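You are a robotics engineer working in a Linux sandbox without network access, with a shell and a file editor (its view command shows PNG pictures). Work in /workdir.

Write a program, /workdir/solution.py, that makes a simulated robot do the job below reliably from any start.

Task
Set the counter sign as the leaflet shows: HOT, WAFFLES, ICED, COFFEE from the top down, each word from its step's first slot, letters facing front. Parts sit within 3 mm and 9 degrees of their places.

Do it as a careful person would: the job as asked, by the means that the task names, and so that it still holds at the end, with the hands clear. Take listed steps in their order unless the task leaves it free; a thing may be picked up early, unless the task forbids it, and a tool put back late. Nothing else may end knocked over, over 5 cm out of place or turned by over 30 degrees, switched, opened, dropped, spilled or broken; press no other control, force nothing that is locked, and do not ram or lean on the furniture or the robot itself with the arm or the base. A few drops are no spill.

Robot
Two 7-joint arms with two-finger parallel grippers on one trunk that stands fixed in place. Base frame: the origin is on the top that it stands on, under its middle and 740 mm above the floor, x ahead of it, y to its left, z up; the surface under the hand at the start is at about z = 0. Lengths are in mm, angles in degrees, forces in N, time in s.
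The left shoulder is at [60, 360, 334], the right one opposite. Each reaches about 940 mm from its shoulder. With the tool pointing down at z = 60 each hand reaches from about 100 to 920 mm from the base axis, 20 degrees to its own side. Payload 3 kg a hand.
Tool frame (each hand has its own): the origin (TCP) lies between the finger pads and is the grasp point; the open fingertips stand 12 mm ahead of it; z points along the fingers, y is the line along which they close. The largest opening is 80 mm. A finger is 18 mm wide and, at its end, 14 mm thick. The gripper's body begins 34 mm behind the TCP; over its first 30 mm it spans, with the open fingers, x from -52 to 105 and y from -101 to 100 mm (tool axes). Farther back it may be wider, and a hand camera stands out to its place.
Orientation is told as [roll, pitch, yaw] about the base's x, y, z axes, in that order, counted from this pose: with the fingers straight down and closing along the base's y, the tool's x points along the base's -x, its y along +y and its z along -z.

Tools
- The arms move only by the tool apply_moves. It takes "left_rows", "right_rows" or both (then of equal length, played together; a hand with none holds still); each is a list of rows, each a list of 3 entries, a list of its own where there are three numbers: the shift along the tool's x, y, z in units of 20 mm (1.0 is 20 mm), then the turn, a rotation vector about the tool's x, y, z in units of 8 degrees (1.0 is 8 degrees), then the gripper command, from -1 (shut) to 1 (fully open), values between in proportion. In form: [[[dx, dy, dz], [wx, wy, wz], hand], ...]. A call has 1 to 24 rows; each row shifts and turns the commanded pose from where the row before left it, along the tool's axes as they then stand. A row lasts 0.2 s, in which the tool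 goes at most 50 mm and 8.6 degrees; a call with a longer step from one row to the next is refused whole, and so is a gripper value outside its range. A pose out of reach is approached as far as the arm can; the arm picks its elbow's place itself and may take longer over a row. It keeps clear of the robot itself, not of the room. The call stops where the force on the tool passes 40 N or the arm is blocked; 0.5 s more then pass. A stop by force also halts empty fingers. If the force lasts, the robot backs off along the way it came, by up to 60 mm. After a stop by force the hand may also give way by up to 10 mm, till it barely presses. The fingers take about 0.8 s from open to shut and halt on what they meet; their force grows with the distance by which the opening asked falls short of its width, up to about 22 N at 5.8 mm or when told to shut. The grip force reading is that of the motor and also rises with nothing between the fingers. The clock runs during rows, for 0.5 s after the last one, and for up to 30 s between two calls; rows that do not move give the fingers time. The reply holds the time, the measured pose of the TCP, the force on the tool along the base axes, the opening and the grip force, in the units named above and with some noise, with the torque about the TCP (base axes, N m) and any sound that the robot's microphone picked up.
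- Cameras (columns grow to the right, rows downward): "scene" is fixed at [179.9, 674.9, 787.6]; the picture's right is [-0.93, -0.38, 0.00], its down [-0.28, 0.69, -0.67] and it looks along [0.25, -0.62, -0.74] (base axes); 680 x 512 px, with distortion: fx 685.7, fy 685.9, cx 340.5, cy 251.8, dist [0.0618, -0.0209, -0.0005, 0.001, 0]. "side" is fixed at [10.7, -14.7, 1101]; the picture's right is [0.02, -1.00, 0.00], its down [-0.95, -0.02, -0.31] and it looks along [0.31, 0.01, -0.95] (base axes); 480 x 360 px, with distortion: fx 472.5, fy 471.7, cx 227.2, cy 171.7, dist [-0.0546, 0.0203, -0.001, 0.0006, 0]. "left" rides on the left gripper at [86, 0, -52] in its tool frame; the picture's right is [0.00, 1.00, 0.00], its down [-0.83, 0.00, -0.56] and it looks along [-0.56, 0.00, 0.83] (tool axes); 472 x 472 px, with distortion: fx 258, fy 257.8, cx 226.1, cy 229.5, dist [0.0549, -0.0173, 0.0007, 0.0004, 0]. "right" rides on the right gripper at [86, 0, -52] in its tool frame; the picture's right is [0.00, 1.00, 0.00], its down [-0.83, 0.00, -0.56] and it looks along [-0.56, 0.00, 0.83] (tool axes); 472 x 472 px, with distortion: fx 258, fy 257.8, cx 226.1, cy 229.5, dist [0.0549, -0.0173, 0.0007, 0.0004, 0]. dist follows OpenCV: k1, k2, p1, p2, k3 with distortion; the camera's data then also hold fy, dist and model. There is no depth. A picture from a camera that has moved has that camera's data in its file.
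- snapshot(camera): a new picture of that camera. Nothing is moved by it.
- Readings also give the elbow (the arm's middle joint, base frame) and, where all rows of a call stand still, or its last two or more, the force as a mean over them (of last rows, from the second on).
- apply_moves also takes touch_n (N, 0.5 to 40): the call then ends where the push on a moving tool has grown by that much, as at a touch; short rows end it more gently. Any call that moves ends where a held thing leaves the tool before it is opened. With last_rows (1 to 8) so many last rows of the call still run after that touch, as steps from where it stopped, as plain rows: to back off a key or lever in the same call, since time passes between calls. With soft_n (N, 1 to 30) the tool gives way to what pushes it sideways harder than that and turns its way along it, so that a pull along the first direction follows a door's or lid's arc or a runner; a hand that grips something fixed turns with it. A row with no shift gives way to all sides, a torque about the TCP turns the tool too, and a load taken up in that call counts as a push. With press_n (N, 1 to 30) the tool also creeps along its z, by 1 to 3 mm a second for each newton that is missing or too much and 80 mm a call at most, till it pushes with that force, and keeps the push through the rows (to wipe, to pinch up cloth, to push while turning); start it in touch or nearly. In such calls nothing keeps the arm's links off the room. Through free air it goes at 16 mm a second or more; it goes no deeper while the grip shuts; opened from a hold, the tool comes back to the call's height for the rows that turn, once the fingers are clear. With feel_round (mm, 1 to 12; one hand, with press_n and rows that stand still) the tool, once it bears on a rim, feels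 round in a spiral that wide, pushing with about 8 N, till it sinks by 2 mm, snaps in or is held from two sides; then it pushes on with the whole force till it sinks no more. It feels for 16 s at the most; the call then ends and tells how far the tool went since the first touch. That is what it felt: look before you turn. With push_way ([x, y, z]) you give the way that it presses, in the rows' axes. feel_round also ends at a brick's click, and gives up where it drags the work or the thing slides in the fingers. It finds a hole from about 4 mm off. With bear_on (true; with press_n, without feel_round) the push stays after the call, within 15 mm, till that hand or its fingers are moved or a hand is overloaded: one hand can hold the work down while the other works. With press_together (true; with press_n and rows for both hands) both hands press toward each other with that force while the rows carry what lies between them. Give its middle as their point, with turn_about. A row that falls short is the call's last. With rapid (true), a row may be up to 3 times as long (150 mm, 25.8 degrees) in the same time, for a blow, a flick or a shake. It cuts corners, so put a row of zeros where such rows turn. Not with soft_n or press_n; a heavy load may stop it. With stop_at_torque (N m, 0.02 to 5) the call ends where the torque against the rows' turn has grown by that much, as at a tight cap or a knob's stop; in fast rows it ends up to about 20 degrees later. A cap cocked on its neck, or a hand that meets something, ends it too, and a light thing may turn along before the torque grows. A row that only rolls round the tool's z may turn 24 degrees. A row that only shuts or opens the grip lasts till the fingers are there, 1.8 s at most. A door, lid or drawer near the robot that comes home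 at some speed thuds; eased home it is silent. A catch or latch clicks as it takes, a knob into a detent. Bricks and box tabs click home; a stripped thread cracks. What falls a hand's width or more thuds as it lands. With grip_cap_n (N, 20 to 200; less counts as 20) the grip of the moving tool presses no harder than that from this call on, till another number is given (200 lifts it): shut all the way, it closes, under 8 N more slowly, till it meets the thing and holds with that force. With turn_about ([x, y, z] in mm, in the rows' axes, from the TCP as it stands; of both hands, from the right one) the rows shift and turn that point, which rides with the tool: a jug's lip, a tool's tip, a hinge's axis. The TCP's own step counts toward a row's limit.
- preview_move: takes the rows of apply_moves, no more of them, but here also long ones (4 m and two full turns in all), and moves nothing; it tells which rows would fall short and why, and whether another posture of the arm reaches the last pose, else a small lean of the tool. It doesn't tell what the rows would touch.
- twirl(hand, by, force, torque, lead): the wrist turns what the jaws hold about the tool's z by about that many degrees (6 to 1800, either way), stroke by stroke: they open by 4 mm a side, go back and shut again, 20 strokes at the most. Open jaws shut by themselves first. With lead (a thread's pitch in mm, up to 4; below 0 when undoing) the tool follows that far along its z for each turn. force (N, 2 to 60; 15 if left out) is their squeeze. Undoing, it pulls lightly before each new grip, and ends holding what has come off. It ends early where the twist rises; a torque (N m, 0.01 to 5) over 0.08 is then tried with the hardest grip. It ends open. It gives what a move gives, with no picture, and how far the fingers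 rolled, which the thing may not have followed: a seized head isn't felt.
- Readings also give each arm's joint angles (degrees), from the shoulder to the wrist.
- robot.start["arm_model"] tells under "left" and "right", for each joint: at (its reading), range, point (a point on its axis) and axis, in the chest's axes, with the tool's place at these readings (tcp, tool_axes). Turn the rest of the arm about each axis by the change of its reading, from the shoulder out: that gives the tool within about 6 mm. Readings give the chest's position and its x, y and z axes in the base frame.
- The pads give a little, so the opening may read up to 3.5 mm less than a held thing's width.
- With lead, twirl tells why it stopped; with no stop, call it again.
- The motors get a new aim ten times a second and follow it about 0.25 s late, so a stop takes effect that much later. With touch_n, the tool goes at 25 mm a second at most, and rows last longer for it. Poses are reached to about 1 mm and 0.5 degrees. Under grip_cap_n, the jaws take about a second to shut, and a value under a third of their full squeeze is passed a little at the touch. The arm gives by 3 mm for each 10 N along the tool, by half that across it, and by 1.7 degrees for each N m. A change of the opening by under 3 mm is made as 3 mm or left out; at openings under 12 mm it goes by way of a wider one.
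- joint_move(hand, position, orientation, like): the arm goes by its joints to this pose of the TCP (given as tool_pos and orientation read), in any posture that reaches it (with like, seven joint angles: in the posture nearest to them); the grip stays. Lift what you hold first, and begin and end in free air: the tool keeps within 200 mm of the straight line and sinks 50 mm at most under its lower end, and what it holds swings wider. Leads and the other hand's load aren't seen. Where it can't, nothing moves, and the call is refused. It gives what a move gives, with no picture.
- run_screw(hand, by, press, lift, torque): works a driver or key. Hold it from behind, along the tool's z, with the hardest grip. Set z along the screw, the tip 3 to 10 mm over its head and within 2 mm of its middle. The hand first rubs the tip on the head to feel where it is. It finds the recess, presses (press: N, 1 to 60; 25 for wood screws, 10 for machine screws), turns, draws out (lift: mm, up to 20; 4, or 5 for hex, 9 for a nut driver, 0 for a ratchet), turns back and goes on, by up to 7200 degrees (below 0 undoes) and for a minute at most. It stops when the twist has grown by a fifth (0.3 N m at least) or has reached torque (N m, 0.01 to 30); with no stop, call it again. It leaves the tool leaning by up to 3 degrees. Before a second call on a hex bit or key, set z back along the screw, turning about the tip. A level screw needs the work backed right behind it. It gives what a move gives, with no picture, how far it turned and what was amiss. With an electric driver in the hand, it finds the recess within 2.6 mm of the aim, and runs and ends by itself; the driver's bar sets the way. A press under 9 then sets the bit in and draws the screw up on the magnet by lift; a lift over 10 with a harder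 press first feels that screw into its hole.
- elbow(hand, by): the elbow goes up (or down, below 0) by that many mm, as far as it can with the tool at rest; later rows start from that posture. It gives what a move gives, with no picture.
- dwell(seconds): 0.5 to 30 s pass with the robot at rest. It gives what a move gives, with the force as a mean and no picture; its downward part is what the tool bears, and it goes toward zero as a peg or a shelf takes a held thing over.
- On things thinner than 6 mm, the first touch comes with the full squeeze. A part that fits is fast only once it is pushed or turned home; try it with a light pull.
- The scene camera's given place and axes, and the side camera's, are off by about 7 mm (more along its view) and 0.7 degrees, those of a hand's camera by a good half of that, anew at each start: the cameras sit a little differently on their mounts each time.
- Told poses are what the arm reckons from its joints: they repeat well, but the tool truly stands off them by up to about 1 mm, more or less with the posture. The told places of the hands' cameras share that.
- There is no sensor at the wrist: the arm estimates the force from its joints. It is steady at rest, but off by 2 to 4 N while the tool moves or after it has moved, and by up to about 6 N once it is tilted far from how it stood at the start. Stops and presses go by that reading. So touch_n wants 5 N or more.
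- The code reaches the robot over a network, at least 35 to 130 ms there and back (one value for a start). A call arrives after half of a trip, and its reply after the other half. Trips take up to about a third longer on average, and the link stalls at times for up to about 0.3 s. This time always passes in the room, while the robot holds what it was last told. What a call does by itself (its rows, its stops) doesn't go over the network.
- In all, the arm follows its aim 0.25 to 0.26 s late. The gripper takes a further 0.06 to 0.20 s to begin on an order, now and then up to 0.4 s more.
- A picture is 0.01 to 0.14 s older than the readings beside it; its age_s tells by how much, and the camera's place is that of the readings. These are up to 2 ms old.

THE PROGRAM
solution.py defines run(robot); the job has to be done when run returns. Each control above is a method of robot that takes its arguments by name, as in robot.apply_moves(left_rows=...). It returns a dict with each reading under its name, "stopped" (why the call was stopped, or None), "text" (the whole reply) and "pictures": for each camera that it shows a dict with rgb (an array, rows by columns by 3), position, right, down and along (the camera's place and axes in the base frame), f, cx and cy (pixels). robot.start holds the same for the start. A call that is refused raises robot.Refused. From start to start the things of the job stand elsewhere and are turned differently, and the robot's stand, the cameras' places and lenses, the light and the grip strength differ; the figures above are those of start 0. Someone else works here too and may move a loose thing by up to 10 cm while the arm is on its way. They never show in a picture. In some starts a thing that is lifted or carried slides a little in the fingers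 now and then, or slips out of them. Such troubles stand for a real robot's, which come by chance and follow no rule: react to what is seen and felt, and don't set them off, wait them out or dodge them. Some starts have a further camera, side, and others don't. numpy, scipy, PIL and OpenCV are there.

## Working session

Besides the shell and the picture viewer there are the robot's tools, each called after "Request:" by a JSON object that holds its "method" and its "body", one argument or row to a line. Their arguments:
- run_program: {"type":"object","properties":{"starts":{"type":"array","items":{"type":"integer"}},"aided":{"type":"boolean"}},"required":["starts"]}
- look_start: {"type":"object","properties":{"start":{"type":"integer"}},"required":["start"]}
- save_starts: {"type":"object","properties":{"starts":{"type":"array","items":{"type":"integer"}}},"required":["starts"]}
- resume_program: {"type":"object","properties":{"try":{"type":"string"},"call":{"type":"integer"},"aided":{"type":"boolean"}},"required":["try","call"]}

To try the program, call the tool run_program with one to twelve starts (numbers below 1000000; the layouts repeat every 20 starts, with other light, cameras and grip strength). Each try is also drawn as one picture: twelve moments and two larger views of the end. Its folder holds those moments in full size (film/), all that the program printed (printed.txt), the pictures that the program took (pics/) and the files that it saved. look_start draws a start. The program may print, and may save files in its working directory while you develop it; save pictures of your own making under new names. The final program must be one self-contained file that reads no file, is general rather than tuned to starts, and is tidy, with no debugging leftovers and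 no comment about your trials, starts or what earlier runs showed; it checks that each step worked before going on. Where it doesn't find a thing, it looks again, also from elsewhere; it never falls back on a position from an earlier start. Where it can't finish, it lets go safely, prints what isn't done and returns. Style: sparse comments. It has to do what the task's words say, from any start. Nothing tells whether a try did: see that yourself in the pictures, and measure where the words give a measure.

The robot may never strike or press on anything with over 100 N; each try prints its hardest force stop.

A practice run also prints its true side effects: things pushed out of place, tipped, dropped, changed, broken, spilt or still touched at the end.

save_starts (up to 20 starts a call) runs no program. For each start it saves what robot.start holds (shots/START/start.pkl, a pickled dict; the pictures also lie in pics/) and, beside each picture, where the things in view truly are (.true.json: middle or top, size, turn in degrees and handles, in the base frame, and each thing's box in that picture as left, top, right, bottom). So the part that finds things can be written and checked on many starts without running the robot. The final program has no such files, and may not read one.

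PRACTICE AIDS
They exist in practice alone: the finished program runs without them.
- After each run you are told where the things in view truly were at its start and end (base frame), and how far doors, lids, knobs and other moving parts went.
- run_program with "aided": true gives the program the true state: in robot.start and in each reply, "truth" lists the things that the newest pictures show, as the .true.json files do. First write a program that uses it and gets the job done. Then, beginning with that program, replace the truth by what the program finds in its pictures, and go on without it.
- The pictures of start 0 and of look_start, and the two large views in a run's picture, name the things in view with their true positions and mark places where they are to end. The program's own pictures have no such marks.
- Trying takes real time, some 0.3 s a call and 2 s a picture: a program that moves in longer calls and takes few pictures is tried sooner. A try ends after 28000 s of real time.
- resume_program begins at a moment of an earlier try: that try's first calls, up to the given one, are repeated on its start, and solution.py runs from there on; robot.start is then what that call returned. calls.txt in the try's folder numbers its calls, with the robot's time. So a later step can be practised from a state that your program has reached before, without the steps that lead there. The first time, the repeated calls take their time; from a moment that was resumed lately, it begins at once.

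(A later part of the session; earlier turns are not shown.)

```bash
cd /workdir && cat src/50_scene.py src/60_plan.py
```

```text
# ---------------------------------------------------------------- what is known of the table

class Tile:
    """A loose tile. Once its letter is read, its frame is the tile's own."""

    def __init__(self, frame, upright=0.0):
        self.frame = frame
        self.scores = np.zeros((len(LETTERS), len(FLIPS)))
        self.scores[:, 1::2] -= upright
        self.letter = None
        self.read_from = []
        self.searches = 0
        self.failures = Counter()

    @property
    def box(self):
        return self.frame, TILE_HALF


class Scene:
    def __init__(self):
        self.stand = None
        self.trays = {}
        self.leaflets = []
        self.loose = []
        self.lost = []
        self.seated = {}
        self.room = None

    def seat(self, step, slot):
        return seat_pose(self.stand, step, slot)

    def things(self, skip=None):
        """Everything that stands up from the table."""
        boxes = self.leaflets + [tile.box for tile in self.loose if tile is not skip]
        if self.stand is not None:
            boxes += stand_boxes(self.stand) + [(self.seat(*key), TILE_HALF) for key in self.seated]
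        return boxes

    def solids(self, skip=None):
        table = (pose((0, 0, -50)), np.array([2000.0, 2000.0, 50.0]))
        return Boxes(self.things(skip) + [table]
                     + [box for tray in self.trays.values() for box in tray_boxes(tray)])

    def floor(self, points):
        height = np.zeros(np.shape(points)[:-1])
        for tray in self.trays.values():
            on_tray = (np.abs(carry(inverse(tray), points)[..., :2]) < TRAY_HALF).all(axis=-1)
            height = np.where(on_tray, TRAY_FLOOR, height)
        return height

    def measure_room(self):
        """The stretch of table that the things on it show to be free of walls."""
        corners = np.concatenate([carry(tray, lattice((-1, 1), (-1, 1), [0]) * (*TRAY_HALF, 0))
                                  for tray in self.trays.values()])
        self.room = (corners[:, 0].max() + 170, corners[:, 1].min() - 120, corners[:, 1].max() + 120)

    def missing(self):
        return sum(map(len, WORDS)) - len(self.seated) - len(self.loose)

    def unread(self):
        return [tile for tile in self.loose if tile.letter is None]

    def name_tiles(self):
        """Gives each tile its letter once that is clearly the likeliest of those left."""
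        while True:
            left = Counter("".join(WORDS))
            left.subtract([*self.seated.values(), *(tile.letter for tile in self.loose)])
            spent = np.array([[-15.0 * (left[letter] < 1)] for letter in LETTERS])
            best = (6.0, None, None)
            for tile in self.unread():
                scores = (tile.scores + spent).ravel()
                second, first = np.argsort(scores)[-2:]
                if scores[first] - scores[second] > best[0]:
                    best = (scores[first] - scores[second], tile, first)
            _, tile, index = best
            if tile is None:
                return
            tile.letter = LETTERS[index // len(FLIPS)]
            tile.frame = tile.frame @ FLIPS[index % len(FLIPS)]
            dbg('  named', tile.letter, tile.frame[:3, 3], '%.0f' % yaw_of(tile.frame), 'margin %.0f' % best[0])  #DBG

    def fit_tile(self, frame, views, skip=None, freedom=(4, 4, 0.7, 0, 0, 6), reaches=(4, 2.5, 1.5),
                 lit_top=False):
        things = self.things(skip)
        sights = [tile_sight(view, frame, things, lit_top) for view in views]
        return Fit(frame, sights, freedom, reaches)

    def lose(self, tile):
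        dbg('  LOST', tile.letter, tile.frame[:3, 3])  #DBG
        if tile in self.loose:
            self.loose.remove(tile)
        tile.searches = 0
        self.lost.append(tile)

    def review(self, view):
        """Gives up the tiles that this picture shows to have left their places."""
        for tile in list(self.loose):
            if distance(view.frame, tile.frame) < 380:
                fit = self.fit_tile(tile.frame, [view], tile, (1.5, 1.5, 0.3, 0, 0, 2), (3, 1.5))
                if len(fit.agree) >= 12 and fit.share < 0.45:
                    self.lose(tile)

    def add(self, frame, upright=0.0):
        """Enters a tile that was found; one that has not moved after all keeps its letter."""
        tile = Tile(frame, upright)
        if self.lost:
            old = min(self.lost, key=lambda lost: distance(lost.frame, frame))
            self.lost.remove(old)
            tile.failures = old.failures
            for flip in FLIPS if old.letter and distance(old.frame, frame) < 4 else ():
                if np.linalg.norm(turn_between(old.frame, frame @ flip)) < 10:
                    tile.frame, tile.letter = frame @ flip, old.letter
        self.loose.append(tile)

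    def read_letters(self, view):
        for tile in self.unread():
            fit = self.fit_tile(tile.frame, [view], tile, (2, 2, 0.1, 0, 0, 1), (3, 1.5))
            if fit.share > 0.65:
                others = [(frame, half + 1) for frame, half in self.things(tile)]
                tile.scores += read_tile(view, fit.frame, others)
        self.name_tiles()

    def add_standing(self, views, middle, half=280.0, upright=0.0):
        """Adds the standing tiles that all these pictures agree on."""
        height = TRAY_FLOOR + 2 * TILE_HALF[2]
        for place, yaw, _ in find_tops(views[0], middle, half, height, least=0.1)[:60]:
            place[2] = self.floor(place) + TILE_HALF[2]
            things = self.things()
            if not self.missing():
                return
            if Boxes(things).clearance(place[None])[0] < 5 or not views[0].shows(place + UP * 22, things):
                continue
            fit = self.fit_tile(level_pose(place, yaw), views, freedom=(5, 5, 1.5, 0, 0, 8), lit_top=True)
            if fit.share > 0.8 and fit.count >= 14 and abs(fit.step[2]) < 4:
                frame = self.fit_tile(level_pose((*fit.frame[:2, 3], place[2]), yaw_of(fit.frame)),
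                                      views, freedom=(5, 5, 0, 0, 0, 8), lit_top=True).frame
                self.add(frame, upright)
                dbg('  tile', frame[:3, 3], '%.0f' % yaw_of(frame), fit.count, '%.2f %.1f' % (fit.share, fit.step[2]))  #DBG

    def free_spots(self, tile, radius):
        """Places on the trays and the table with level room around them, the nearest first."""
        front, right, left = self.room
        spots = lattice(np.arange(190, front - 70, 17), np.arange(right + 110, left - 110, 17), [6])
        uneven = self.things(tile)
        for tray in self.trays.values():
            uneven += tray_boxes(tray)[1:] + [(tray @ pose((x, 0, 0)), np.array([13, 112, 10]))
                                              for x in RAILS]
        spots = spots[Boxes(uneven).clearance(spots) > radius]
        spots[:, 2] = self.floor(spots)
        cost = np.linalg.norm(spots - tile.frame[:3, 3], axis=1) + 150 * (spots[:, 2] == 0)
        return spots[np.argsort(cost)]


# ---------------------------------------------------------------- planning

def clear(scene, arm, tools, points, margin, skip=None):
    """Which tool poses the arm reaches with these points of the hand clear of everything."""
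    tools = np.asarray(tools).reshape(-1, 4, 4)
    good, wrist, elbow, _ = arm.reaches(tools)
    solids = scene.solids(skip)
    good &= solids.clearance(np.stack([wrist, elbow], axis=1)).min(axis=1) > 70
    for index in np.flatnonzero(good):
        cloud = carry(tools[index], points)
        x, y, z = cloud.T
        low = z < 420
        good[index] = (
            np.hypot(x - arm.reach.shoulder[0], np.abs(y) - abs(arm.reach.shoulder[1])).min() > 105
            and np.hypot(x, y).min() > 125
            and (scene.room is None or not low.any()
                 or x[low].max() < scene.room[0] and scene.room[1] < y.min() < y.max() < scene.room[2])
            and solids.near(cloud, margin).clearance(cloud).min() > margin)
    return good


def route(scene, arm, start, goal, points, skip=None, lowest=60.0):
    """Legs up, across and down that lead the hand from start to goal, or None."""
    turn = wrap(heading(goal) - heading(start))
    first, last = arm.reaches(np.array([start, goal]))[3]
    turn += 360 * round((arm.side * (last - first) - turn) / 360)
    outward = unit((start[:3, 3] / 2 + goal[:3, 3] / 2 - arm.reach.shoulder) * (1, 1, 0))
    for height in np.arange(max(lowest, min(start[2, 3], goal[2, 3])), 500.0, 25.0):
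        high = [shifted(end, UP * max(height - end[2, 3], 0)) for end in (start, goal)]
        across = sweep(*high, turn)
        parts = np.linspace(0, np.pi, len(across) + 1)[1:, None]
        for bulge in (0, 50, 110):
            leg = across.copy()
            leg[:, :3, 3] += bulge * np.sin(parts) * outward
            if np.linalg.norm(np.diff([high[0], *leg], axis=0)[:, :3, 3], axis=1).max() > 48:
                continue
            if clear(scene, arm, leg, points, 12.0, skip).all():
                up, down = sweep(start, high[0], step=20), sweep(high[1], goal, step=20)
                if not clear(scene, arm, down, points, 0.0, skip).all():
                    return None
                return [part for part, needed in ((up, distance(start, high[0]) > 1), (leg, True),
                                                  (down, distance(high[1], goal) > 1)) if needed]
    return None


def resting_axes(frame):
    """The turn of the tile's frame that brings its most vertical axis up, and the halves then."""
    axis = np.abs(frame[2, :3]).argmax()
    z = np.eye(3)[axis] * np.sign(frame[2, axis])
    x = np.eye(3)[1 if axis == 0 else 0]
    turn = np.column_stack([x, np.cross(z, x), z])
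    return pose(turn=turn), np.abs(turn.T) @ TILE_HALF


def holds(frame, yaws=(0, 180), leans=(0,), shifts=(0,)):
    """Tool poses on a resting tile, in its frame, each with the width that the fingers meet."""
    turn, half = resting_axes(frame)
    result = []
    for lean, shift, yaw in itertools.product(leans, shifts, yaws):
        angle = np.radians(abs(lean))
        ahead = FINGERTIP * np.cos(angle) + 9 * np.sin(angle)
        depth = min(GRIP_DEPTH + 9 * np.sin(angle), 2 * half[2] - 1.8)
        tool = pose(turn=UP * yaw) @ tool_pose((shift, 0, half[2] - depth + ahead), pitch=lean)
        result.append((turn @ tool, 2 * half[1 if yaw % 180 == 0 else 0]))
    return result


def with_tile(hold, width):
    """The points of a hand that holds a tile."""
    corners = lattice((-1, 0, 1), (-1, 1), (-1, 0, 1)) * TILE_HALF
    return np.concatenate([hand_points(width), carry(inverse(hold), corners)])


class Grip:
    """One way for one arm to hold a tile."""

    def __init__(self, arm, hold, width):
        self.arm, self.hold, self.width = arm, hold, width

    def fits(self, scene, tile, frames, spare=8.0, margin=1.5):
        """At which of these poses of the tile the hand has room to come and go."""
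        tools = np.asarray(frames).reshape(-1, 4, 4) @ self.hold
        good = clear(scene, self.arm, tools, hand_points(self.width + spare), margin, tile)
        if good.any():
            tools[:, 2, 3] += 55
            good[good] = clear(scene, self.arm, tools[good], hand_points(self.width + spare), margin, tile)
        return good


def plan_move(scene, arms, tile, seat):
    """The next grip on this tile and where it takes it: to the seat, or to a better resting pose."""
    arms = sorted(arms, key=lambda arm: np.linalg.norm(arm.reach.shoulder - tile.frame[:3, 3])
                  + 400 * tile.failures[arm.hand])
    seating = [Grip(arm, *hold) for arm in arms for hold in holds(seat)]
    seating = [grip for grip in seating if grip.fits(scene, tile, seat, 3.5, 0.3)[0]]
    if tile.frame[2, 2] > 0.9:
        for grip in seating:
            if grip.fits(scene, tile, tile.frame)[0]:
                yield grip, seat
        grips = [Grip(arm, *hold) for lean in (0, 20, -20, 35, -32, 45) for arm in arms
                 for hold in holds(tile.frame, (0, 180, 90, 270), [lean])]
        rests = [level_pose(spot + UP * TILE_HALF[2], yaw_of(seat) + turn)
                 for spot in scene.free_spots(tile, 24)[:240:3] for turn in (0, 45, -45, 90, -90, 180)]
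        yield from transfers(scene, tile, grips, rests, seating)


def transfers(scene, tile, grips, rests, then):
    """Grips and resting poses to which they can take the tile, so that one of the next fits."""
    grips = [grip for grip in grips if grip.fits(scene, tile, tile.frame)[0]]
    for first in range(0, len(rests) if grips else 0, 48):
        batch = np.array(rests[first:first + 48])
        useful = np.zeros(len(batch), bool)
        for grip in then:
            useful |= grip.fits(scene, tile, batch, 14, 6)
        for grip in grips if useful.any() else ():
            for rest in batch[useful][grip.fits(scene, tile, batch[useful], 10, 3)][:2]:
                yield grip, rest


def viewpoints(target, azimuths, elevations, ranges, mount):
    """Tool poses whose camera has the target in its picture, seen from these directions."""
    tools = []
    for azimuth, elevation, reach in lattice(azimuths, elevations, ranges):
        eye = target + pose(turn=(0, 0, azimuth))[:3, :3] @ pose(turn=(0, -elevation, 0))[:3, 0] * reach
        for swing, pitch in itertools.product((0, -30, 30, -60, 60), (-15, 5, 25)):
            tool = tool_pose((0, 0, 0), azimuth + 180 + swing, pitch)
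            tools.append(shifted(tool, eye - tool[:3, :3] @ mount[:3, 3]))
    return np.array(tools)


def reading_worth(camera, faces, things=None):
    """How well the camera would show each of these tile fronts."""
    points = np.array([carry(face, lattice((-10, 10), [-TILE_HALF[1]], (-6, 18))) for face in faces])
    toward = camera.eye - points.mean(axis=1)
    facing = -(unit(toward) * np.array([face[:3, 1] for face in faces])).sum(axis=1)
    detail = facing * camera.focal[0] ** 2 / (toward ** 2).sum(axis=1)
    seen = camera.frames(camera.project(points), 25)
    if things is not None:
        seen &= ~things.hide(points, camera.eye)
    return np.clip(detail, 0, 1.3) ** 1.5 * (facing > 0.3) * seen.mean(axis=1) ** 3


def best_views(scene, arms, target, directions, worth, avoid):
    """Arms and tool poses for the pictures of the highest worth, away from earlier ones."""
    options = []
    for arm in arms:
        tools = viewpoints(target, *directions, arm.mount)
        for tool in tools[arm.reaches(tools)[0] & (tools[:, 2, 3] > target[2] + 60)]:
            camera = Camera(arm.lens, tool @ arm.mount)
            if all(np.linalg.norm(camera.eye - eye) > 50 for eye in avoid):
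                ease = (1.2 if arm.busy else 1) * (1 - distance(tool, arm.aim) / 5000
                                                   - abs(wrap(heading(tool) - heading(arm.aim))) / 2000)
                ease *= 1 if target[1] * arm.side > -100 else 0.6
                options.append((ease * worth(camera, None), ease, arm, tool, camera))
    ranked, points = [], hand_points(80)
    for hope, ease, arm, tool, camera in sorted(options, key=lambda option: -option[0]):
        if hope <= (sorted(entry[0] for entry in ranked)[-3] if len(ranked) >= 3 else 0):
            break
        if clear(scene, arm, tool, points, 20.0)[0]:
            value = ease * worth(camera, Boxes(scene.things() + finger_boxes(tool, 80)))
            ranked += [(value, arm, tool)] if value > 0 else []
    return [entry[1:] for entry in sorted(ranked, key=lambda entry: -entry[0])[:3]]


def reading_views(scene, arms, faces, weights, avoid):
    """Views of these tile fronts, above all of the first."""
    face = faces[0]
    azimuths = np.degrees(np.arctan2(-face[1, 1], -face[0, 1])) + np.array([0, -25, 25, -50, 50])
    directions = ((np.arange(0, 360, 60), (60, 80), (175, 230, 300)) if face[2, 1] < -0.7
                  else (azimuths, (28, 38, 48, 58), (145, 180, 230, 300)))

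    def worth(camera, things):
        each = reading_worth(camera, faces, things)
        return each @ weights * (each[0] > 0.05)

    return best_views(scene, arms, face[:3, 3] + UP * 6, directions, worth, avoid)


def overhead_views(scene, arms, place, reach, avoid):
    """Views from above of the table round this place."""
    ring = place + lattice((-0.3, 0, 0.3), (-0.3, 0, 0.3), [0]) * reach

    def worth(camera, things):
        seen = camera.frames(camera.project(ring), 30)
        if things is not None:
            seen &= ~things.hide(ring, camera.eye, spare=60)
        return seen[4] * seen.mean() * unit(camera.eye - place)[2] ** 2

    directions = np.arange(0, 360, 45), (82, 70, 55), [reach]
    return best_views(scene, arms, place, directions, worth, avoid)
```

```bash
cd /workdir && cat src/70_job.py src/90_debug.py
```

```text
# ---------------------------------------------------------------- the job

class Job:
    def __init__(self, robot):
        readings = dict(robot.start)
        self.arms = [Arm(robot, hand, readings) for hand in HANDS]
        self.scene = Scene()

    # ------------------------------------------------------------ getting about

    def points(self, arm):
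        if arm.held:
            return with_tile(arm.hold, arm.gap)
        return hand_points(max(arm.gap, arm.opening))

    def park(self, arm):
        if arm.busy:
            arm.opening = 80.0
            self.travel(arm, tool_pose((520, 340 * arm.side, 470)), alone=False)
            arm.busy = False

    def travel(self, arm, goal, skip=None, alone=True):
        for other in self.arms if alone else ():
            if other is not arm:
                self.park(other)
        lowest = 60.0 if self.scene.room else 330.0
        legs = route(self.scene, arm, arm.aim, goal, self.points(arm), skip, lowest)
        if legs is None or not arm.allows(np.concatenate(legs)):
            raise Trouble(f"the {arm.hand} arm has no way to {goal[:3, 3].round()}")
        arm.busy = True
        for leg in legs:
            arm.follow(leg)

    def look_from(self, arm, tool):
        self.travel(arm, tool)
        return arm.look()

    def look_first(self, options):
        """A picture from the first of these arms and poses that has a way there, or None."""
        for arm, tool in options:
            arm.opening = 80.0
            try:
                return self.look_from(arm, tool)
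            except Trouble:
                self.retreat(arm)
        return None

    def retreat(self, arm):
        if arm.aim[2, 3] < 250:
            arm.play(sweep(arm.aim, shifted(arm.aim, UP * 50), step=15))

    # ------------------------------------------------------------ the first look round

    def survey(self):
        scene, pairs = self.scene, []
        for arm in self.arms:
            self.park(arm)
        for arm in self.arms:
            self.calibrate(arm)
            pairs.append([self.look_from(arm, tool_pose((420, y * arm.side, 330), 0, 25))
                          for y in (260, 320)])
        for arm, views in zip(self.arms, pairs):
            tray = find_tray(views, (350, 290 * arm.side))
            if tray is None:
                raise Trouble(f"no tray is seen on the {arm.hand}")
            scene.trays[arm.hand] = tray
            points = raised_points(*views)
            points = points[(Boxes(stand_boxes(scene.stand)).clearance(points) > 15)
                            & (scene.floor(points) * (points[:, 2] < 70) == 0)]
            leaflet = find_leaflet(points)
            dbg('tray', tray[:2, 3], yaw_of(tray), 'points', len(points), leaflet and (leaflet[0][:3, 2], carry(leaflet[0], (0, -165, 27))))  #DBG
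            scene.leaflets += [leaflet] if leaflet else []
        scene.measure_room()
        for arm, views in zip(self.arms, pairs):
            scene.add_standing(views, scene.trays[arm.hand][:2, 3], upright=10.0)
        dbg('missing', scene.missing())  #DBG

    def calibrate(self, arm):
        """Finds the stand, and with it how the camera sits on the hand."""
        scene, middle = self.scene, np.array([350.0, 0.0])
        views = [self.look_from(arm, tool_pose((400, 20 * arm.side, 330), -20 * arm.side, 25))]
        arm.mount, share = mount_from_pads(views[0])
        stand = find_stand(views[0], middle)[0][1]
        for yaw in (-90, -160):
            tool = tool_pose((0, 0, 0), yaw * arm.side, 20)
            eye = stand[:3, 3] + UP * 350 + tool[:3, 0] * (50, 50, 0)
            views.append(self.look_from(arm, shifted(tool, eye - tool[:3, :3] @ arm.mount[:3, 3])))
        fit = fit_stand(stand, views, reaches=(6, 4, 2.5, 1.5), calibrate=True)
        dbg('calib', arm.hand, share, fit.share, fit.frame[:3, 3], yaw_of(fit.frame), fit.step[6:])  #DBG
        if fit.share < 0.8:
            raise Trouble("the stand is not found")
        arm.mount = arm.mount @ fit.mount
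        scene.stand = level_pose((*fit.frame[:2, 3], 0), yaw_of(fit.frame))

    # ------------------------------------------------------------ reading

    def read_more(self):
        """Takes one more picture of the fronts of unread tiles. Tells whether there was one."""
        faces = []
        for tile in self.scene.unread():
            odds = np.exp(tile.scores - tile.scores.max()).sum(axis=0)
            for side in (0, 2):
                face = tile.frame @ FLIPS[side]
                chance = odds[side:side + 2].sum() / odds.sum()
                if chance > 0.05 and face[2, 1] < 0.7 and len(tile.read_from) < 6:
                    faces.append((chance * (1.5 + face[0, 1]) / (1 + len(tile.read_from)), face, tile))
        faces.sort(key=lambda entry: -entry[0])
        for index, (_, _, tile) in enumerate(faces):
            order = [faces[index]] + faces[:index] + faces[index + 1:]
            weights = np.array([entry[0] for entry in order])
            weights[0] *= 2
            view = self.look_first(reading_views(self.scene, self.arms, [entry[1] for entry in order],
                                                 weights, tile.read_from))
            if view:
                dbg('read', tile.frame[:3, 3], view.tool[:3, 3], heading(view.tool))  #DBG
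                tile.read_from.append(view.eye)
                self.scene.review(view)
                self.scene.read_letters(view)
                return True
        return False

    def search(self, place, reach):
        """Looks over the table round this place for tiles that are not where they were."""
        dbg('SEARCH', place, reach)  #DBG
        views = []
        for _ in range(3):
            view = self.look_first(overhead_views(self.scene, self.arms, np.array([*place[:2], 20]),
                                                  reach, [view.eye for view in views]))
            if view:
                self.scene.review(view)
                views.append(view)
        if len(views) > 1:
            self.scene.add_standing(views, place[:2], 0.7 * reach)

    # ------------------------------------------------------------ handling a tile

    def pick(self, tile, grip):
        arm, scene = grip.arm, self.scene
        arm.opening = grip.width + 14
        self.travel(arm, shifted(tile.frame @ grip.hold, UP * 70))
        view = arm.look()
        tile.frame = self.refit(tile, view, (8, 4, 2))
        scene.review(view)
        if tile not in scene.loose or any(not lost.searches for lost in scene.lost):
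            raise Trouble("a tile has been moved")
        arm.opening = grip.width + (14 if grip.fits(scene, tile, tile.frame, 14)[0] else 8)
        arm.move(shifted(tile.frame @ grip.hold, UP * 20), step=20)
        if distance(tile.frame, self.refit(tile, arm.look(), (4, 2))) > 2.5:
            raise Trouble("the tile has moved")
        arm.move(tile.frame @ grip.hold, step=7)
        arm.set_opening(0)
        dbg('  gap', arm.gap, (inverse(tile.frame) @ arm.tool - grip.hold)[:3, 3])  #DBG
        if abs(arm.gap - grip.width) > 2:
            arm.set_opening(grip.width + 14)
            scene.lose(tile)
            raise Trouble("the fingers did not close on the tile")
        scene.loose.remove(tile)
        hold = grip.hold.copy()
        hold[:3, 3] = (inverse(tile.frame) @ arm.tool)[:3, 3]
        hold[:3, 3] -= hold[:3, 1] * (hold[:3, 3] @ hold[:3, 1])
        arm.held, arm.hold = tile, hold
        self.check_hold(arm, arm.look())  #DBG

    def refit(self, tile, view, reaches):
        fit = self.scene.fit_tile(tile.frame, [view], tile, (4, 4, 0.3, 0, 0, 6), reaches)
        dbg('  refit', fit.step[:6], fit.count, '%.2f' % fit.share)  #DBG
        if fit.share < 0.6:
            self.scene.lose(tile)
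            raise Trouble("the tile is not where it was")
        return fit.frame

    def check_hold(self, arm, view):
        frame = view.tool @ inverse(arm.hold)
        fit = Fit(frame, [tile_sight(view, frame, self.scene.things())], (2, 1, 2, 2, 3, 2), (5, 3, 1.5), axes=frame[:3, :3])
        foot = carry(inverse(frame), view.eye) + UP * 20
        moved = carry(inverse(frame) @ fit.frame, -UP * 20) + UP * 20
        moved -= foot * moved[2] / foot[2]
        dbg('  in hand', fit.step[:6], fit.count, '%.2f' % fit.share, 'foot', moved[:2])  #DBG
        return moved

    def follow_stand(self, arm, views):
        scene = self.scene
        things = [(scene.seat(*key), TILE_HALF + 1) for key in scene.seated]
        things += [(view.tool @ inverse(arm.hold), TILE_HALF + 1) for view in views if arm.held]
        fit = fit_stand(scene.stand, views, things, scene.seated)
        dbg('  stand', fit.step[[0, 1, 2, 5]], fit.count, '%.2f' % fit.share, fit.error[:3])  #DBG
        if fit.share < 0.5:
            raise Trouble("the stand is not where it was")
        scene.stand = level_pose((*fit.frame[:2, 3], 0), yaw_of(fit.frame))

    def insert(self, arm, step, slot):
        scene, moved = self.scene, np.zeros(3)

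        def over(height):
            return scene.seat(step, slot) @ pose(UP * height - moved) @ arm.hold

        self.travel(arm, over(50))
        views = [arm.look()]
        feet = [self.check_hold(arm, views[0])]
        self.follow_stand(arm, views)
        arm.move(over(22), step=14)
        views.append(arm.look())
        feet.append(self.check_hold(arm, views[1]))
        self.follow_stand(arm, views)
        moved = np.mean(feet, axis=0)
        arm.move(over(13), step=5)
        dbg('  at', (inverse(over(13)) @ arm.tool)[:3, 3])  #DBG
        stopped = arm.play(sweep(arm.aim, over(0.5), step=3), touch_n=14)
        dbg('  down', (inverse(over(0)) @ arm.tool)[:3, 3], arm.read('ft_force'), stopped and 'STOPPED')  #DBG
        if (arm.tool - over(0))[2, 3] > 2.5:
            arm.move(over(11.5))
            stopped = arm.play([arm.aim] * 3, press_n=6, feel_round=3)
            dbg('  FEEL', (inverse(over(0)) @ arm.tool)[:3, 3], arm.read('ft_force'), stopped)  #DBG
            if (arm.tool - over(0))[2, 3] > 2.5:
                raise Trouble("the tile does not go in")
        arm.set_opening(arm.gap + 3.6)
        scene.seated[step, slot] = arm.held.letter
        arm.held = None
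        arm.rise(25)

    def put_down(self, arm, rest):
        tile = arm.held
        self.travel(arm, shifted(rest @ arm.hold, UP * 60))
        arm.move(shifted(rest @ arm.hold, UP * 6), step=15)
        stopped = arm.play(sweep(arm.aim, shifted(rest @ arm.hold, -UP), step=2), touch_n=6)
        dbg('  put', (arm.tool - rest @ arm.hold)[:3, 3], arm.read('ft_force'), stopped)  #DBG
        tile.frame = level_pose((*(arm.tool @ inverse(arm.hold))[:2, 3], rest[2, 3]), yaw_of(rest))
        arm.set_opening(arm.gap + 10)
        self.scene.loose.append(tile)
        arm.held = None
        arm.rise(40)

    def fill(self, step, slot):
        """Moves a tile one stage toward this slot. Tells whether there was a way to."""
        scene, letter = self.scene, WORDS[step][slot]
        seat = scene.seat(step, slot)
        plans = [(tile, *plan) for tile in scene.loose if tile.letter == letter
                 for plan in itertools.islice(plan_move(scene, self.arms, tile, seat), 1)]
        if not plans:
            return False
        tile, grip, target = min(plans, key=lambda plan: (
            plan[2] is not seat, np.linalg.norm(plan[1].arm.reach.shoulder - plan[0].frame[:3, 3])))
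        dbg('FILL', letter, tile.frame[:3, 3], '%.0f' % yaw_of(tile.frame), grip.arm.hand, grip.width, 'seat' if target is seat else target[:3, 3])  #DBG
        self.pick(tile, grip)
        if target is seat:
            self.insert(grip.arm, step, slot)
        else:
            self.put_down(grip.arm, target)
        return True

    def advance(self):
        """Does the next thing that is to be done. Tells whether there was one."""
        scene = self.scene
        for tile in scene.lost:
            if tile.searches < 2:
                tile.searches += 1
                self.search(tile.frame[:3, 3], (280, 400)[tile.searches - 1])
                return True
        if self.read_more():
            return True
        return any(self.fill(step, slot) for step, word in enumerate(WORDS)
                   for slot in range(len(word)) if (step, slot) not in scene.seated)

    def recover(self):
        for arm in self.arms:
            if arm.held:
                arm.set_opening(0)
                if arm.gap < 8:
                    arm.held.frame = arm.tool @ inverse(arm.hold)
                    self.scene.lose(arm.held)
                    arm.held = None
                    arm.opening = 40
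            self.retreat(arm)
            if arm.held:
                spot = self.scene.free_spots(arm.held, 24)[0]
                self.put_down(arm, level_pose(spot + UP * TILE_HALF[2], yaw_of(self.scene.stand)))

    def run(self):
        self.survey()
        for _ in range(12):
            try:
                while self.advance():
                    pass
                break
            except Trouble as trouble:
                dbg('TROUBLE', trouble)  #DBG
                self.recover()
        for arm in self.arms:
            self.park(arm)


def run(robot):
    Job(robot).run()


import time, traceback, pickle
np.set_printoptions(precision=2, suppress=True, linewidth=200)
_out, _views, _state = [], [], {'t': 0, 'calls': 0}
def dbg(*a):
    _out.append('%6.1f ' % _state['t'] + ' '.join(str(np.round(x, 2)) if isinstance(x, float) else str(x) for x in a))
def dbg_view(arm, view, picture):
    job = _state['job']
    p = {k: v for k, v in picture.items() if k != 'rgb'}
    p['jpg'] = cv2.imencode('.png', picture['rgb'], [cv2.IMWRITE_PNG_COMPRESSION, 1])[1]
    _views.append(dict(picture=p, tool=view.tool, gap=view.gap, mount=arm.mount, hand=arm.hand, hold=arm.hold if arm.held else None,
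        stand=job.scene.stand, seated=dict(job.scene.seated), loose=[(t.frame, t.letter) for t in job.scene.loose], trays=dict(job.scene.trays), leaflets=list(job.scene.leaflets), t=_state['t'], truth=_state.get('truth')))
    view.index = len(_views) - 1
    dbg('  [view %d]' % view.index)
def dbg_move(arm, rows, options, reply):
    _state['t'] = reply['time']
    if reply['stopped']: dbg('  STOP', reply['stopped'])
    for line in reply['text'].split('\n'):
        if 'sound' in line or 'heard' in line: dbg('  SOUND', line)
    e = arm.reaches(arm.tool[None])[2][0]
    if np.linalg.norm(e - arm.read('elbow')) > 80: dbg('  ELBOW', e, arm.read('elbow'))
class _Spy:
    def __init__(s, robot): s._r = robot
    def __getattr__(s, n):
        f = getattr(s._r, n)
        if n in ('start', 'Refused'): return f
        def g(**k):
            r = f(**k); _state['calls'] += 1
            if n == 'snapshot': _state['truth'] = r.get('truth')
            return r
        return g
def run(robot):
    t0, c0 = time.time(), time.process_time()
    try:
        _state['job'] = Job(_Spy(robot))
        _state['job'].run()
    except Exception:
        dbg('EXC', traceback.format_exc())
        print('EXC', traceback.format_exc().split('\n')[-2])
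    s = _state['job'].scene
    dbg('END seated', len(s.seated), 'calls', _state['calls'], 'real %.0f cpu %.0f' % (time.time() - t0, time.process_time() - c0))
    print(_out[-1], 'troubles', sum('TROUBLE' in l for l in _out), 'feel', sum('FEEL' in l for l in _out))
    open('out.txt', 'w').write('\n'.join(_out) + '\n')
    pickle.dump(_views, open('views.pkl', 'wb'))
```

```bash
cd /workdir && cat src/20_view.py src/30_tiles.py
```

```text
# ---------------------------------------------------------------- pictures

def finger_boxes(tool, gap):
    """The two fingers as boxes: the pad, and the link that flares out behind it."""
    return [(tool @ pose((0, side * (gap / 2 + out), z), (side * lean, 0, 0)), np.array(half))
            for side in (-1, 1)
            for out, z, lean, half in ((7.0, 3.0, 0, (9.5, 7.5, 10.0)),
                                       (17.0, -20.0, 22, (11.5, 9.5, 19.0)))]


def told_frame(picture):
    axes = np.column_stack([picture[name] for name in ("right", "down", "along")])
    return pose(picture["position"], axes)


class Camera:
    """A lens at a pose, whose axes are the picture's right and down and the line of sight."""

    def __init__(self, picture, frame):
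        self.focal = np.array([picture["f"], picture.get("fy", picture["f"])])
        self.centre = np.array([picture["cx"], picture["cy"]])
        self.lens = np.array(picture.get("dist", np.zeros(5)), float)
        self.size = np.array(picture["rgb"].shape[1::-1])
        self.frame = frame

    @property
    def eye(self):
        return self.frame[:3, 3]

    def project(self, points, frame=None):
        frame = self.frame if frame is None else frame
        seen = (points - frame[:3, 3]) @ frame[:3, :3]
        flat = np.clip(seen[..., :2] / np.maximum(seen[..., 2:], 1e-3), -1.3, 1.3)
        x, y = flat[..., 0], flat[..., 1]
        k1, k2, p1, p2, k3 = self.lens
        r2 = x * x + y * y
        bent = flat * (1 + r2 * (k1 + r2 * (k2 + r2 * k3)))[..., None]
        bent[..., 0] += 2 * p1 * x * y + p2 * (r2 + 2 * x * x)
        bent[..., 1] += 2 * p2 * x * y + p1 * (r2 + 2 * y * y)
        return bent * self.focal + self.centre

    def rays(self, pixels):
        matrix = np.array([[self.focal[0], 0, self.centre[0]],
                           [0, self.focal[1], self.centre[1]], [0, 0, 1]])
        flat = cv2.undistortPoints(np.reshape(pixels, (-1, 1, 2)).astype(float), matrix, self.lens)
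        return unit(np.c_[flat[:, 0], np.ones(len(flat))]) @ self.frame[:3, :3].T

    def frames(self, pixels, margin=4):
        return ((pixels > margin) & (pixels < self.size - margin - (0, BODY_ROWS))).all(axis=-1)


class View(Camera):
    """A picture of a hand's camera, with the hand as it stood."""

    def __init__(self, picture, tool, gap, mount):
        super().__init__(picture, tool @ mount)
        self.tool, self.gap = tool, gap
        self.fingers = finger_boxes(tool, gap)
        self.rgb = picture["rgb"].astype(np.float32)
        self.grey = self.rgb.mean(axis=2)
        self.red = np.ascontiguousarray(self.rgb[..., 0])

    def sample(self, image, pixels):
        grid = pixels.astype(np.float32).reshape(-1, pixels.shape[-2], 2)
        values = cv2.remap(image, grid, None, cv2.INTER_LINEAR, borderMode=cv2.BORDER_REPLICATE)
        return values.reshape(pixels.shape[:-1] + image.shape[2:])

    def shows(self, points, solids=()):
        hidden = Boxes(self.fingers + list(solids)).hide(points, self.eye)
        return self.frames(self.project(points)) & ~hidden

    def plan(self, image, middle, half, height, step):
        """The picture laid onto a level square, rows along x, and where that is valid."""
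        ticks = np.arange(-half, half + step / 2, step)
        points = lattice(ticks + middle[0], ticks + middle[1], [height])
        pixels = self.project(points).reshape(len(ticks), len(ticks), 2)
        valid = self.frames(pixels) & (self.sample(self.finger_mask(), pixels) == 0)
        return self.sample(image, pixels), valid

    def finger_mask(self):
        mask = np.zeros(self.grey.shape, np.uint8)
        for frame, half in self.fingers:
            corners = self.project(carry(frame, lattice(*[(-1, 1)] * 3) * half))
            cv2.fillConvexPoly(mask, cv2.convexHull(corners.astype(np.int32)), 255)
        return mask


# ---------------------------------------------------------------- fitting models to edges

def rectangle_edges(middle, u, v, pieces=1):
    """The sides of a rectangle with half sides u and v, as rows of (middle, half length, inward)."""
    parts = (np.arange(pieces) + 0.5) / pieces * 1.6 - 0.8
    return np.array([(middle + side * b + part * a, a * 0.8 / pieces, -side * unit(b))
                     for a, b in ((u, v), (v, u)) for side in (-1, 1) for part in parts])


def placed_edges(frame, edges):
    result = edges @ frame[:3, :3].T
    result[:, 0] += frame[:3, 3]
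    return result


class Sight:
    """Edges to be found in a picture; signed ones have a bright side, fixed ones never move."""

    def __init__(self, view, image, edges, signed=True, fixed=False):
        self.view, self.image, self.edges = view, image, edges
        self.signed, self.fixed = signed, fixed

    def measure(self, frame, mount, reach):
        """Finds a pixel on each edge, its normal and its contrast."""
        edges = self.edges if self.fixed else placed_edges(frame, self.edges)
        middle, end, bright = (self.view.project(edges[:, 0] + by, self.view.frame @ mount)
                               for by in (0, edges[:, 1], edges[:, 2]))
        along = end - middle
        normal = unit(along[:, ::-1] * (1, -1))
        normal *= np.where(((bright - middle) * normal).sum(axis=1) < 0, -1, 1)[:, None]
        across = np.arange(-reach - 2, reach + 2.1, 0.5)
        lines = middle[:, None] + np.linspace(-1, 1, 9)[:, None] * along[:, None]
        pixels = lines[:, :, None] + across[:, None] * normal[:, None, None]
        profile = np.atleast_3d(self.view.sample(self.image, pixels).mean(axis=1)) + 8
        slopes = ndimage.gaussian_filter1d(profile, 1.4, axis=1, order=1)
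        shade, slope = profile.mean(axis=2), slopes.mean(axis=2)
        if not self.signed:
            tint = slopes - profile * (slope / shade)[..., None]
            slope = np.hypot(slope, 1.5 * np.linalg.norm(tint, axis=2))
        peak = (slope * np.exp(-0.4 * (across / reach) ** 2))[:, 4:-4].argmax(axis=1) + 4
        rows = np.arange(len(edges))
        before, top, after = (slope[rows, peak + i] for i in (-1, 0, 1))
        fine = np.clip(0.5 * (before - after) / np.minimum(before - 2 * top + after, -1e-6), -1, 1)
        self.pixels, self.normal = middle + (across[peak] + 0.5 * fine)[:, None] * normal, normal
        return 5 * top / shade[rows, peak] * (top >= np.maximum(before, after) * 0.9)

    def misses(self, frame, mount):
        points = self.edges[:, 0] if self.fixed else carry(frame, self.edges[:, 0])
        pixels = self.view.project(points, self.view.frame @ mount)
        return ((pixels - self.pixels) * self.normal).sum(axis=1)


class Fit:
    """Moves a model, and if allowed the camera's mount, until the edges match the pictures.

    freedom tells how far the six coordinates of a pose may be off, along the given axes.
    """

    def __init__(self, frame, sights, freedom, reaches, mount_freedom=(0,) * 6, axes=np.eye(3)):
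        self.guess, self.axes = frame, axes
        self.sights = [sight for sight in sights if len(sight.edges)]
        spread = np.r_[freedom, mount_freedom].astype(float)
        self.step, self.error = np.zeros(12), spread.copy()
        self.agree = np.zeros(0, bool)
        for reach in reaches if self.sights else ():
            contrast = np.concatenate([sight.measure(*self._poses(self.step), reach)
                                       for sight in self.sights])
            trust = np.clip(contrast / 0.12 - 0.25, 0, 1)
            for _ in range(3):
                self._improve(spread, trust, reach)
            self.agree = (np.abs(self._misses(self.step)) < 0.9) & (trust > 0.25)
        self.count = int(self.agree.sum())
        self.share = self.count / max(len(self.agree), 1)
        self.frame, self.mount = self._poses(self.step)

    def _improve(self, spread, trust, reach):
        free = np.flatnonzero(spread)
        misses = self._misses(self.step)
        slopes = np.stack([self._misses(self.step + 0.01 * np.eye(12)[i]) - misses
                           for i in free], axis=1) / 0.01
        weight = trust / (1 + (misses / (0.5 * reach)) ** 2) ** 2 / EDGE_NOISE ** 2
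        normal = slopes.T @ (slopes * weight[:, None]) + np.diag(spread[free] ** -2)
        pull = slopes.T @ (misses * weight) + self.step[free] / spread[free] ** 2
        self.step[free] -= np.linalg.solve(normal, pull)
        self.error[free] = np.sqrt(np.diag(np.linalg.inv(normal)))

    def _poses(self, step):
        motion = np.r_[self.axes @ step[:3], self.axes @ step[3:6]]
        return nudged(self.guess, motion), pose(step[6:9], step[9:])

    def _misses(self, step):
        frame, mount = self._poses(step)
        return np.concatenate([sight.misses(frame, mount) for sight in self.sights])


def visible_edges(view, frame, edges, solids):
    world = placed_edges(frame, edges)
    probes = world[:, None, 0] + np.array([(-1, 0), (1, 0), (0, -1.5), (0, 1.5)]) @ world[:, 1:]
    return view.shows(probes, solids).all(axis=1)


def pad_sight(view):
    """The outline of the black finger pads, which ties the camera to the tool."""
    edges = []
    for side in (-1, 1):
        middle, border = side * (view.gap / 2 + 4.5), side * (view.gap / 2 + PAD_THICKNESS)
        edges += [((PAD_HALF, middle, PAD_FRONT), (0, 2.5, 0), (0, 0, 1)),
                  ((-PAD_HALF, middle, PAD_BACK), (0, 2.5, 0), (-1, 0, 0)),
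                  ((PAD_HALF, border, 5.0), (0, 0, 3.0), (0, side, 0)),
                  ((PAD_HALF, border, -1.5), (0, 0, 3.0), (0, side, 0))]
    return Sight(view, view.grey, placed_edges(view.tool, np.array(edges * 3, float)), fixed=True)


def mount_from_pads(view):
    """The camera's true pose on the hand, from a picture with open fingers."""
    shifts = lattice(np.arange(-12, 12.1, 0.75), np.arange(-12, 12.1, 0.75), np.arange(-22, 23, 2))
    sight = pad_sight(view)
    probes = sight.edges[:8, None, 0] + lattice((-1.7, 1.7), (-1, 1))[:, ::-1] @ sight.edges[:8, 1:]
    pixels = view.project(probes.reshape(1, -1, 3) - (shifts @ view.frame[:3, :3].T)[:, None])
    shade = view.sample(np.log(cv2.blur(view.grey, (3, 3)) + 8), pixels).reshape(-1, 8, 2, 2)
    score = np.clip(shade[:, :, 1] - shade[:, :, 0], -0.5, 0.8).sum(axis=(1, 2))
    view.frame = view.frame @ pose(shifts[score.argmax()])
    fit = Fit(np.eye(4), [sight], (0,) * 6, (4, 2.5, 1.5), (3, 3, 5, 0, 0, 1))
    view.frame = view.frame @ fit.mount
    return inverse(view.tool) @ view.frame, fit.share


# ---------------------------------------------------------------- the stand

def slot_rims(taken=()):
    rims = np.concatenate([
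        rectangle_edges(slot_middle(step, slot), *np.diag(SLOT_HALF + (0,))[:2])
        for step in range(len(STEP_TOPS)) for slot in range(SLOTS_PER_STEP)
        if (step, slot) not in taken])
    rims[:, 2] *= -1
    return rims


def fit_stand(stand, views, solids=(), taken=(), reaches=(4, 2.5, 1.5), calibrate=False):
    rims = slot_rims(taken)
    solids = list(solids) + stand_boxes(stand, shrink=0.3)
    sights = [Sight(view, view.red, rims[visible_edges(view, stand, rims, solids)])
              for view in views]
    if calibrate:
        sights += [pad_sight(view) for view in views]
    return Fit(stand, sights, (20, 20, 1, 0, 0, 10), reaches,
               np.array([2, 2, 2, 0.4, 0.4, 0.4]) * calibrate)


def find_stand(view, middle, half=330.0, step=3.0):
    """Searches a square of the table for the rows of dark slots. Returns the best poses."""
    shade = np.log(view.red + 8)
    plans = [view.plan(shade, middle, half, top, step) for top in STEP_TOPS]
    size = len(plans[0][0])
    ticks = (np.arange(size) - (size - 1) / 2) * step
    results = []
    for yaw in np.arange(-180.0, 180.0, 3.0):
        turn = cv2.getRotationMatrix2D(((size - 1) / 2,) * 2, yaw, 1)
        score = 0
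        for level, (image, valid) in enumerate(plans):
            image = cv2.warpAffine(image.T.copy(), turn, (size, size))
            valid = cv2.warpAffine(valid.T.astype(np.float32), turn, (size, size)) > 0.99
            bar = cv2.blur(image, (7, 3))
            rim = np.minimum(np.roll(bar, 5, axis=0), np.roll(bar, -5, axis=0))
            web = cv2.dilate(cv2.blur(image, (1, 3)), np.ones((1, 2)))
            web = np.minimum(np.roll(web, 5, axis=1), np.roll(web, -5, axis=1))
            dark = np.clip(np.minimum(rim - bar, 2 * (web - bar)), -0.4, 0.4) * valid
            dark = cv2.dilate(dark, np.ones((3, 3))) + dark
            for slot in range(SLOTS_PER_STEP):
                x, y = np.rint(slot_middle(level, slot)[:2] / step).astype(int)
                score = score + np.roll(dark, (-y, -x), axis=(0, 1))
        row, column = np.unravel_index(score.argmax(), score.shape)
        place = carry(level_pose((*middle, 0), yaw), (ticks[column], ticks[row], 0))
        results.append((score.max(), level_pose(place, yaw)))
    return sorted(results, key=lambda result: -result[0])


# ---------------------------------------------------------------- finding tiles

def tile_edges():
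    """The twelve edges of a tile in pieces, and the normals of the two faces that meet in each."""
    axes, middle = np.diag(TILE_HALF - (0.1, 0.1, TILE_CHAMFER / 2)), UP * TILE_CHAMFER / 2
    edges, faces = [], []
    for k in range(3):
        pieces = int(TILE_HALF[k] // 5.2) + 1
        for a, b in itertools.product((-axes[k - 1], axes[k - 1]), (-axes[k - 2], axes[k - 2])):
            for part in (np.arange(pieces) + 0.5) / pieces * 1.7 - 0.85:
                edges.append((middle + a + b + part * axes[k], axes[k] * 0.85 / pieces, np.zeros(3)))
                faces.append((unit(a), unit(b)))
    return np.array(edges), np.array(faces)


TILE_EDGES, TILE_FACES = tile_edges()


def tile_sight(view, frame, solids, lit_top=False):
    """The edges of a tile that this view should show; lit_top takes only those of a bright top."""
    eye = carry(inverse(frame), view.eye)
    facing = (TILE_FACES * unit(eye - TILE_EDGES[:, :1])).sum(axis=2)
    upward = TILE_FACES @ frame[2, :3]
    rows, first = np.arange(len(facing)), facing.argmax(axis=1)
    of_top = upward.max(axis=1) > 0.8
    first = np.where(of_top, upward.argmax(axis=1), first)
    edges = TILE_EDGES.copy()
    edges[:, 2] = -TILE_FACES[rows, 1 - first]
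    plain = (facing.max(axis=1) > 0.25) & (of_top | (np.abs(facing).min(axis=1) > 0.06))
    keep = plain & visible_edges(view, frame, edges, solids)
    keep &= carry(frame, edges[:, 0])[:, 2] > TRAY_FLOOR + 4
    if lit_top:
        keep &= of_top
    return Sight(view, view.grey if lit_top else view.rgb, edges[keep], signed=lit_top)


def find_tops(view, middle, half, height, sides=(26, 14), least=0.06):
    """Places and yaws of bright rectangles of that size which lie level at that height."""
    image, valid = view.plan(np.log(view.grey + 8), middle, half, height, 1.0)
    image, size = image.T.copy(), len(image)
    best, yaws = np.full(image.shape, -1, np.float32), np.zeros(image.shape)
    for yaw in np.arange(0.0, 180.0, 7.5):
        turn = cv2.getRotationMatrix2D(((size - 1) / 2,) * 2, yaw, 1)
        turned = cv2.warpAffine(image, turn, (size, size), borderMode=cv2.BORDER_REPLICATE)
        contrasts = []
        for axis, length, width in ((0, sides[0], sides[1]), (1, sides[1], sides[0])):
            band = cv2.blur(turned, (length - 3, 3)[::1 - 2 * axis])
            contrasts += [np.roll(band, side * (width // 2 - 2), axis)
                          - np.roll(band, side * (width // 2 + 2), axis) for side in (-1, 1)]
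        score = np.min(contrasts, axis=0) + 0.1 * np.minimum(np.mean(contrasts, axis=0), 0.6)
        score = cv2.warpAffine(score, turn, (size, size), flags=cv2.WARP_INVERSE_MAP)
        yaws[score > best] = yaw
        best = np.maximum(best, score)
    best *= cv2.erode(valid.T.astype(np.uint8), np.ones((13, 13)))
    rows, columns = np.nonzero((best > least) & (best == cv2.dilate(best, np.ones((17, 17)))))
    order = np.argsort(-best[rows, columns])
    return [(np.array([middle[0] - half + c, middle[1] - half + r, height]), yaws[r, c], best[r, c])
            for r, c in zip(rows[order], columns[order])]
```

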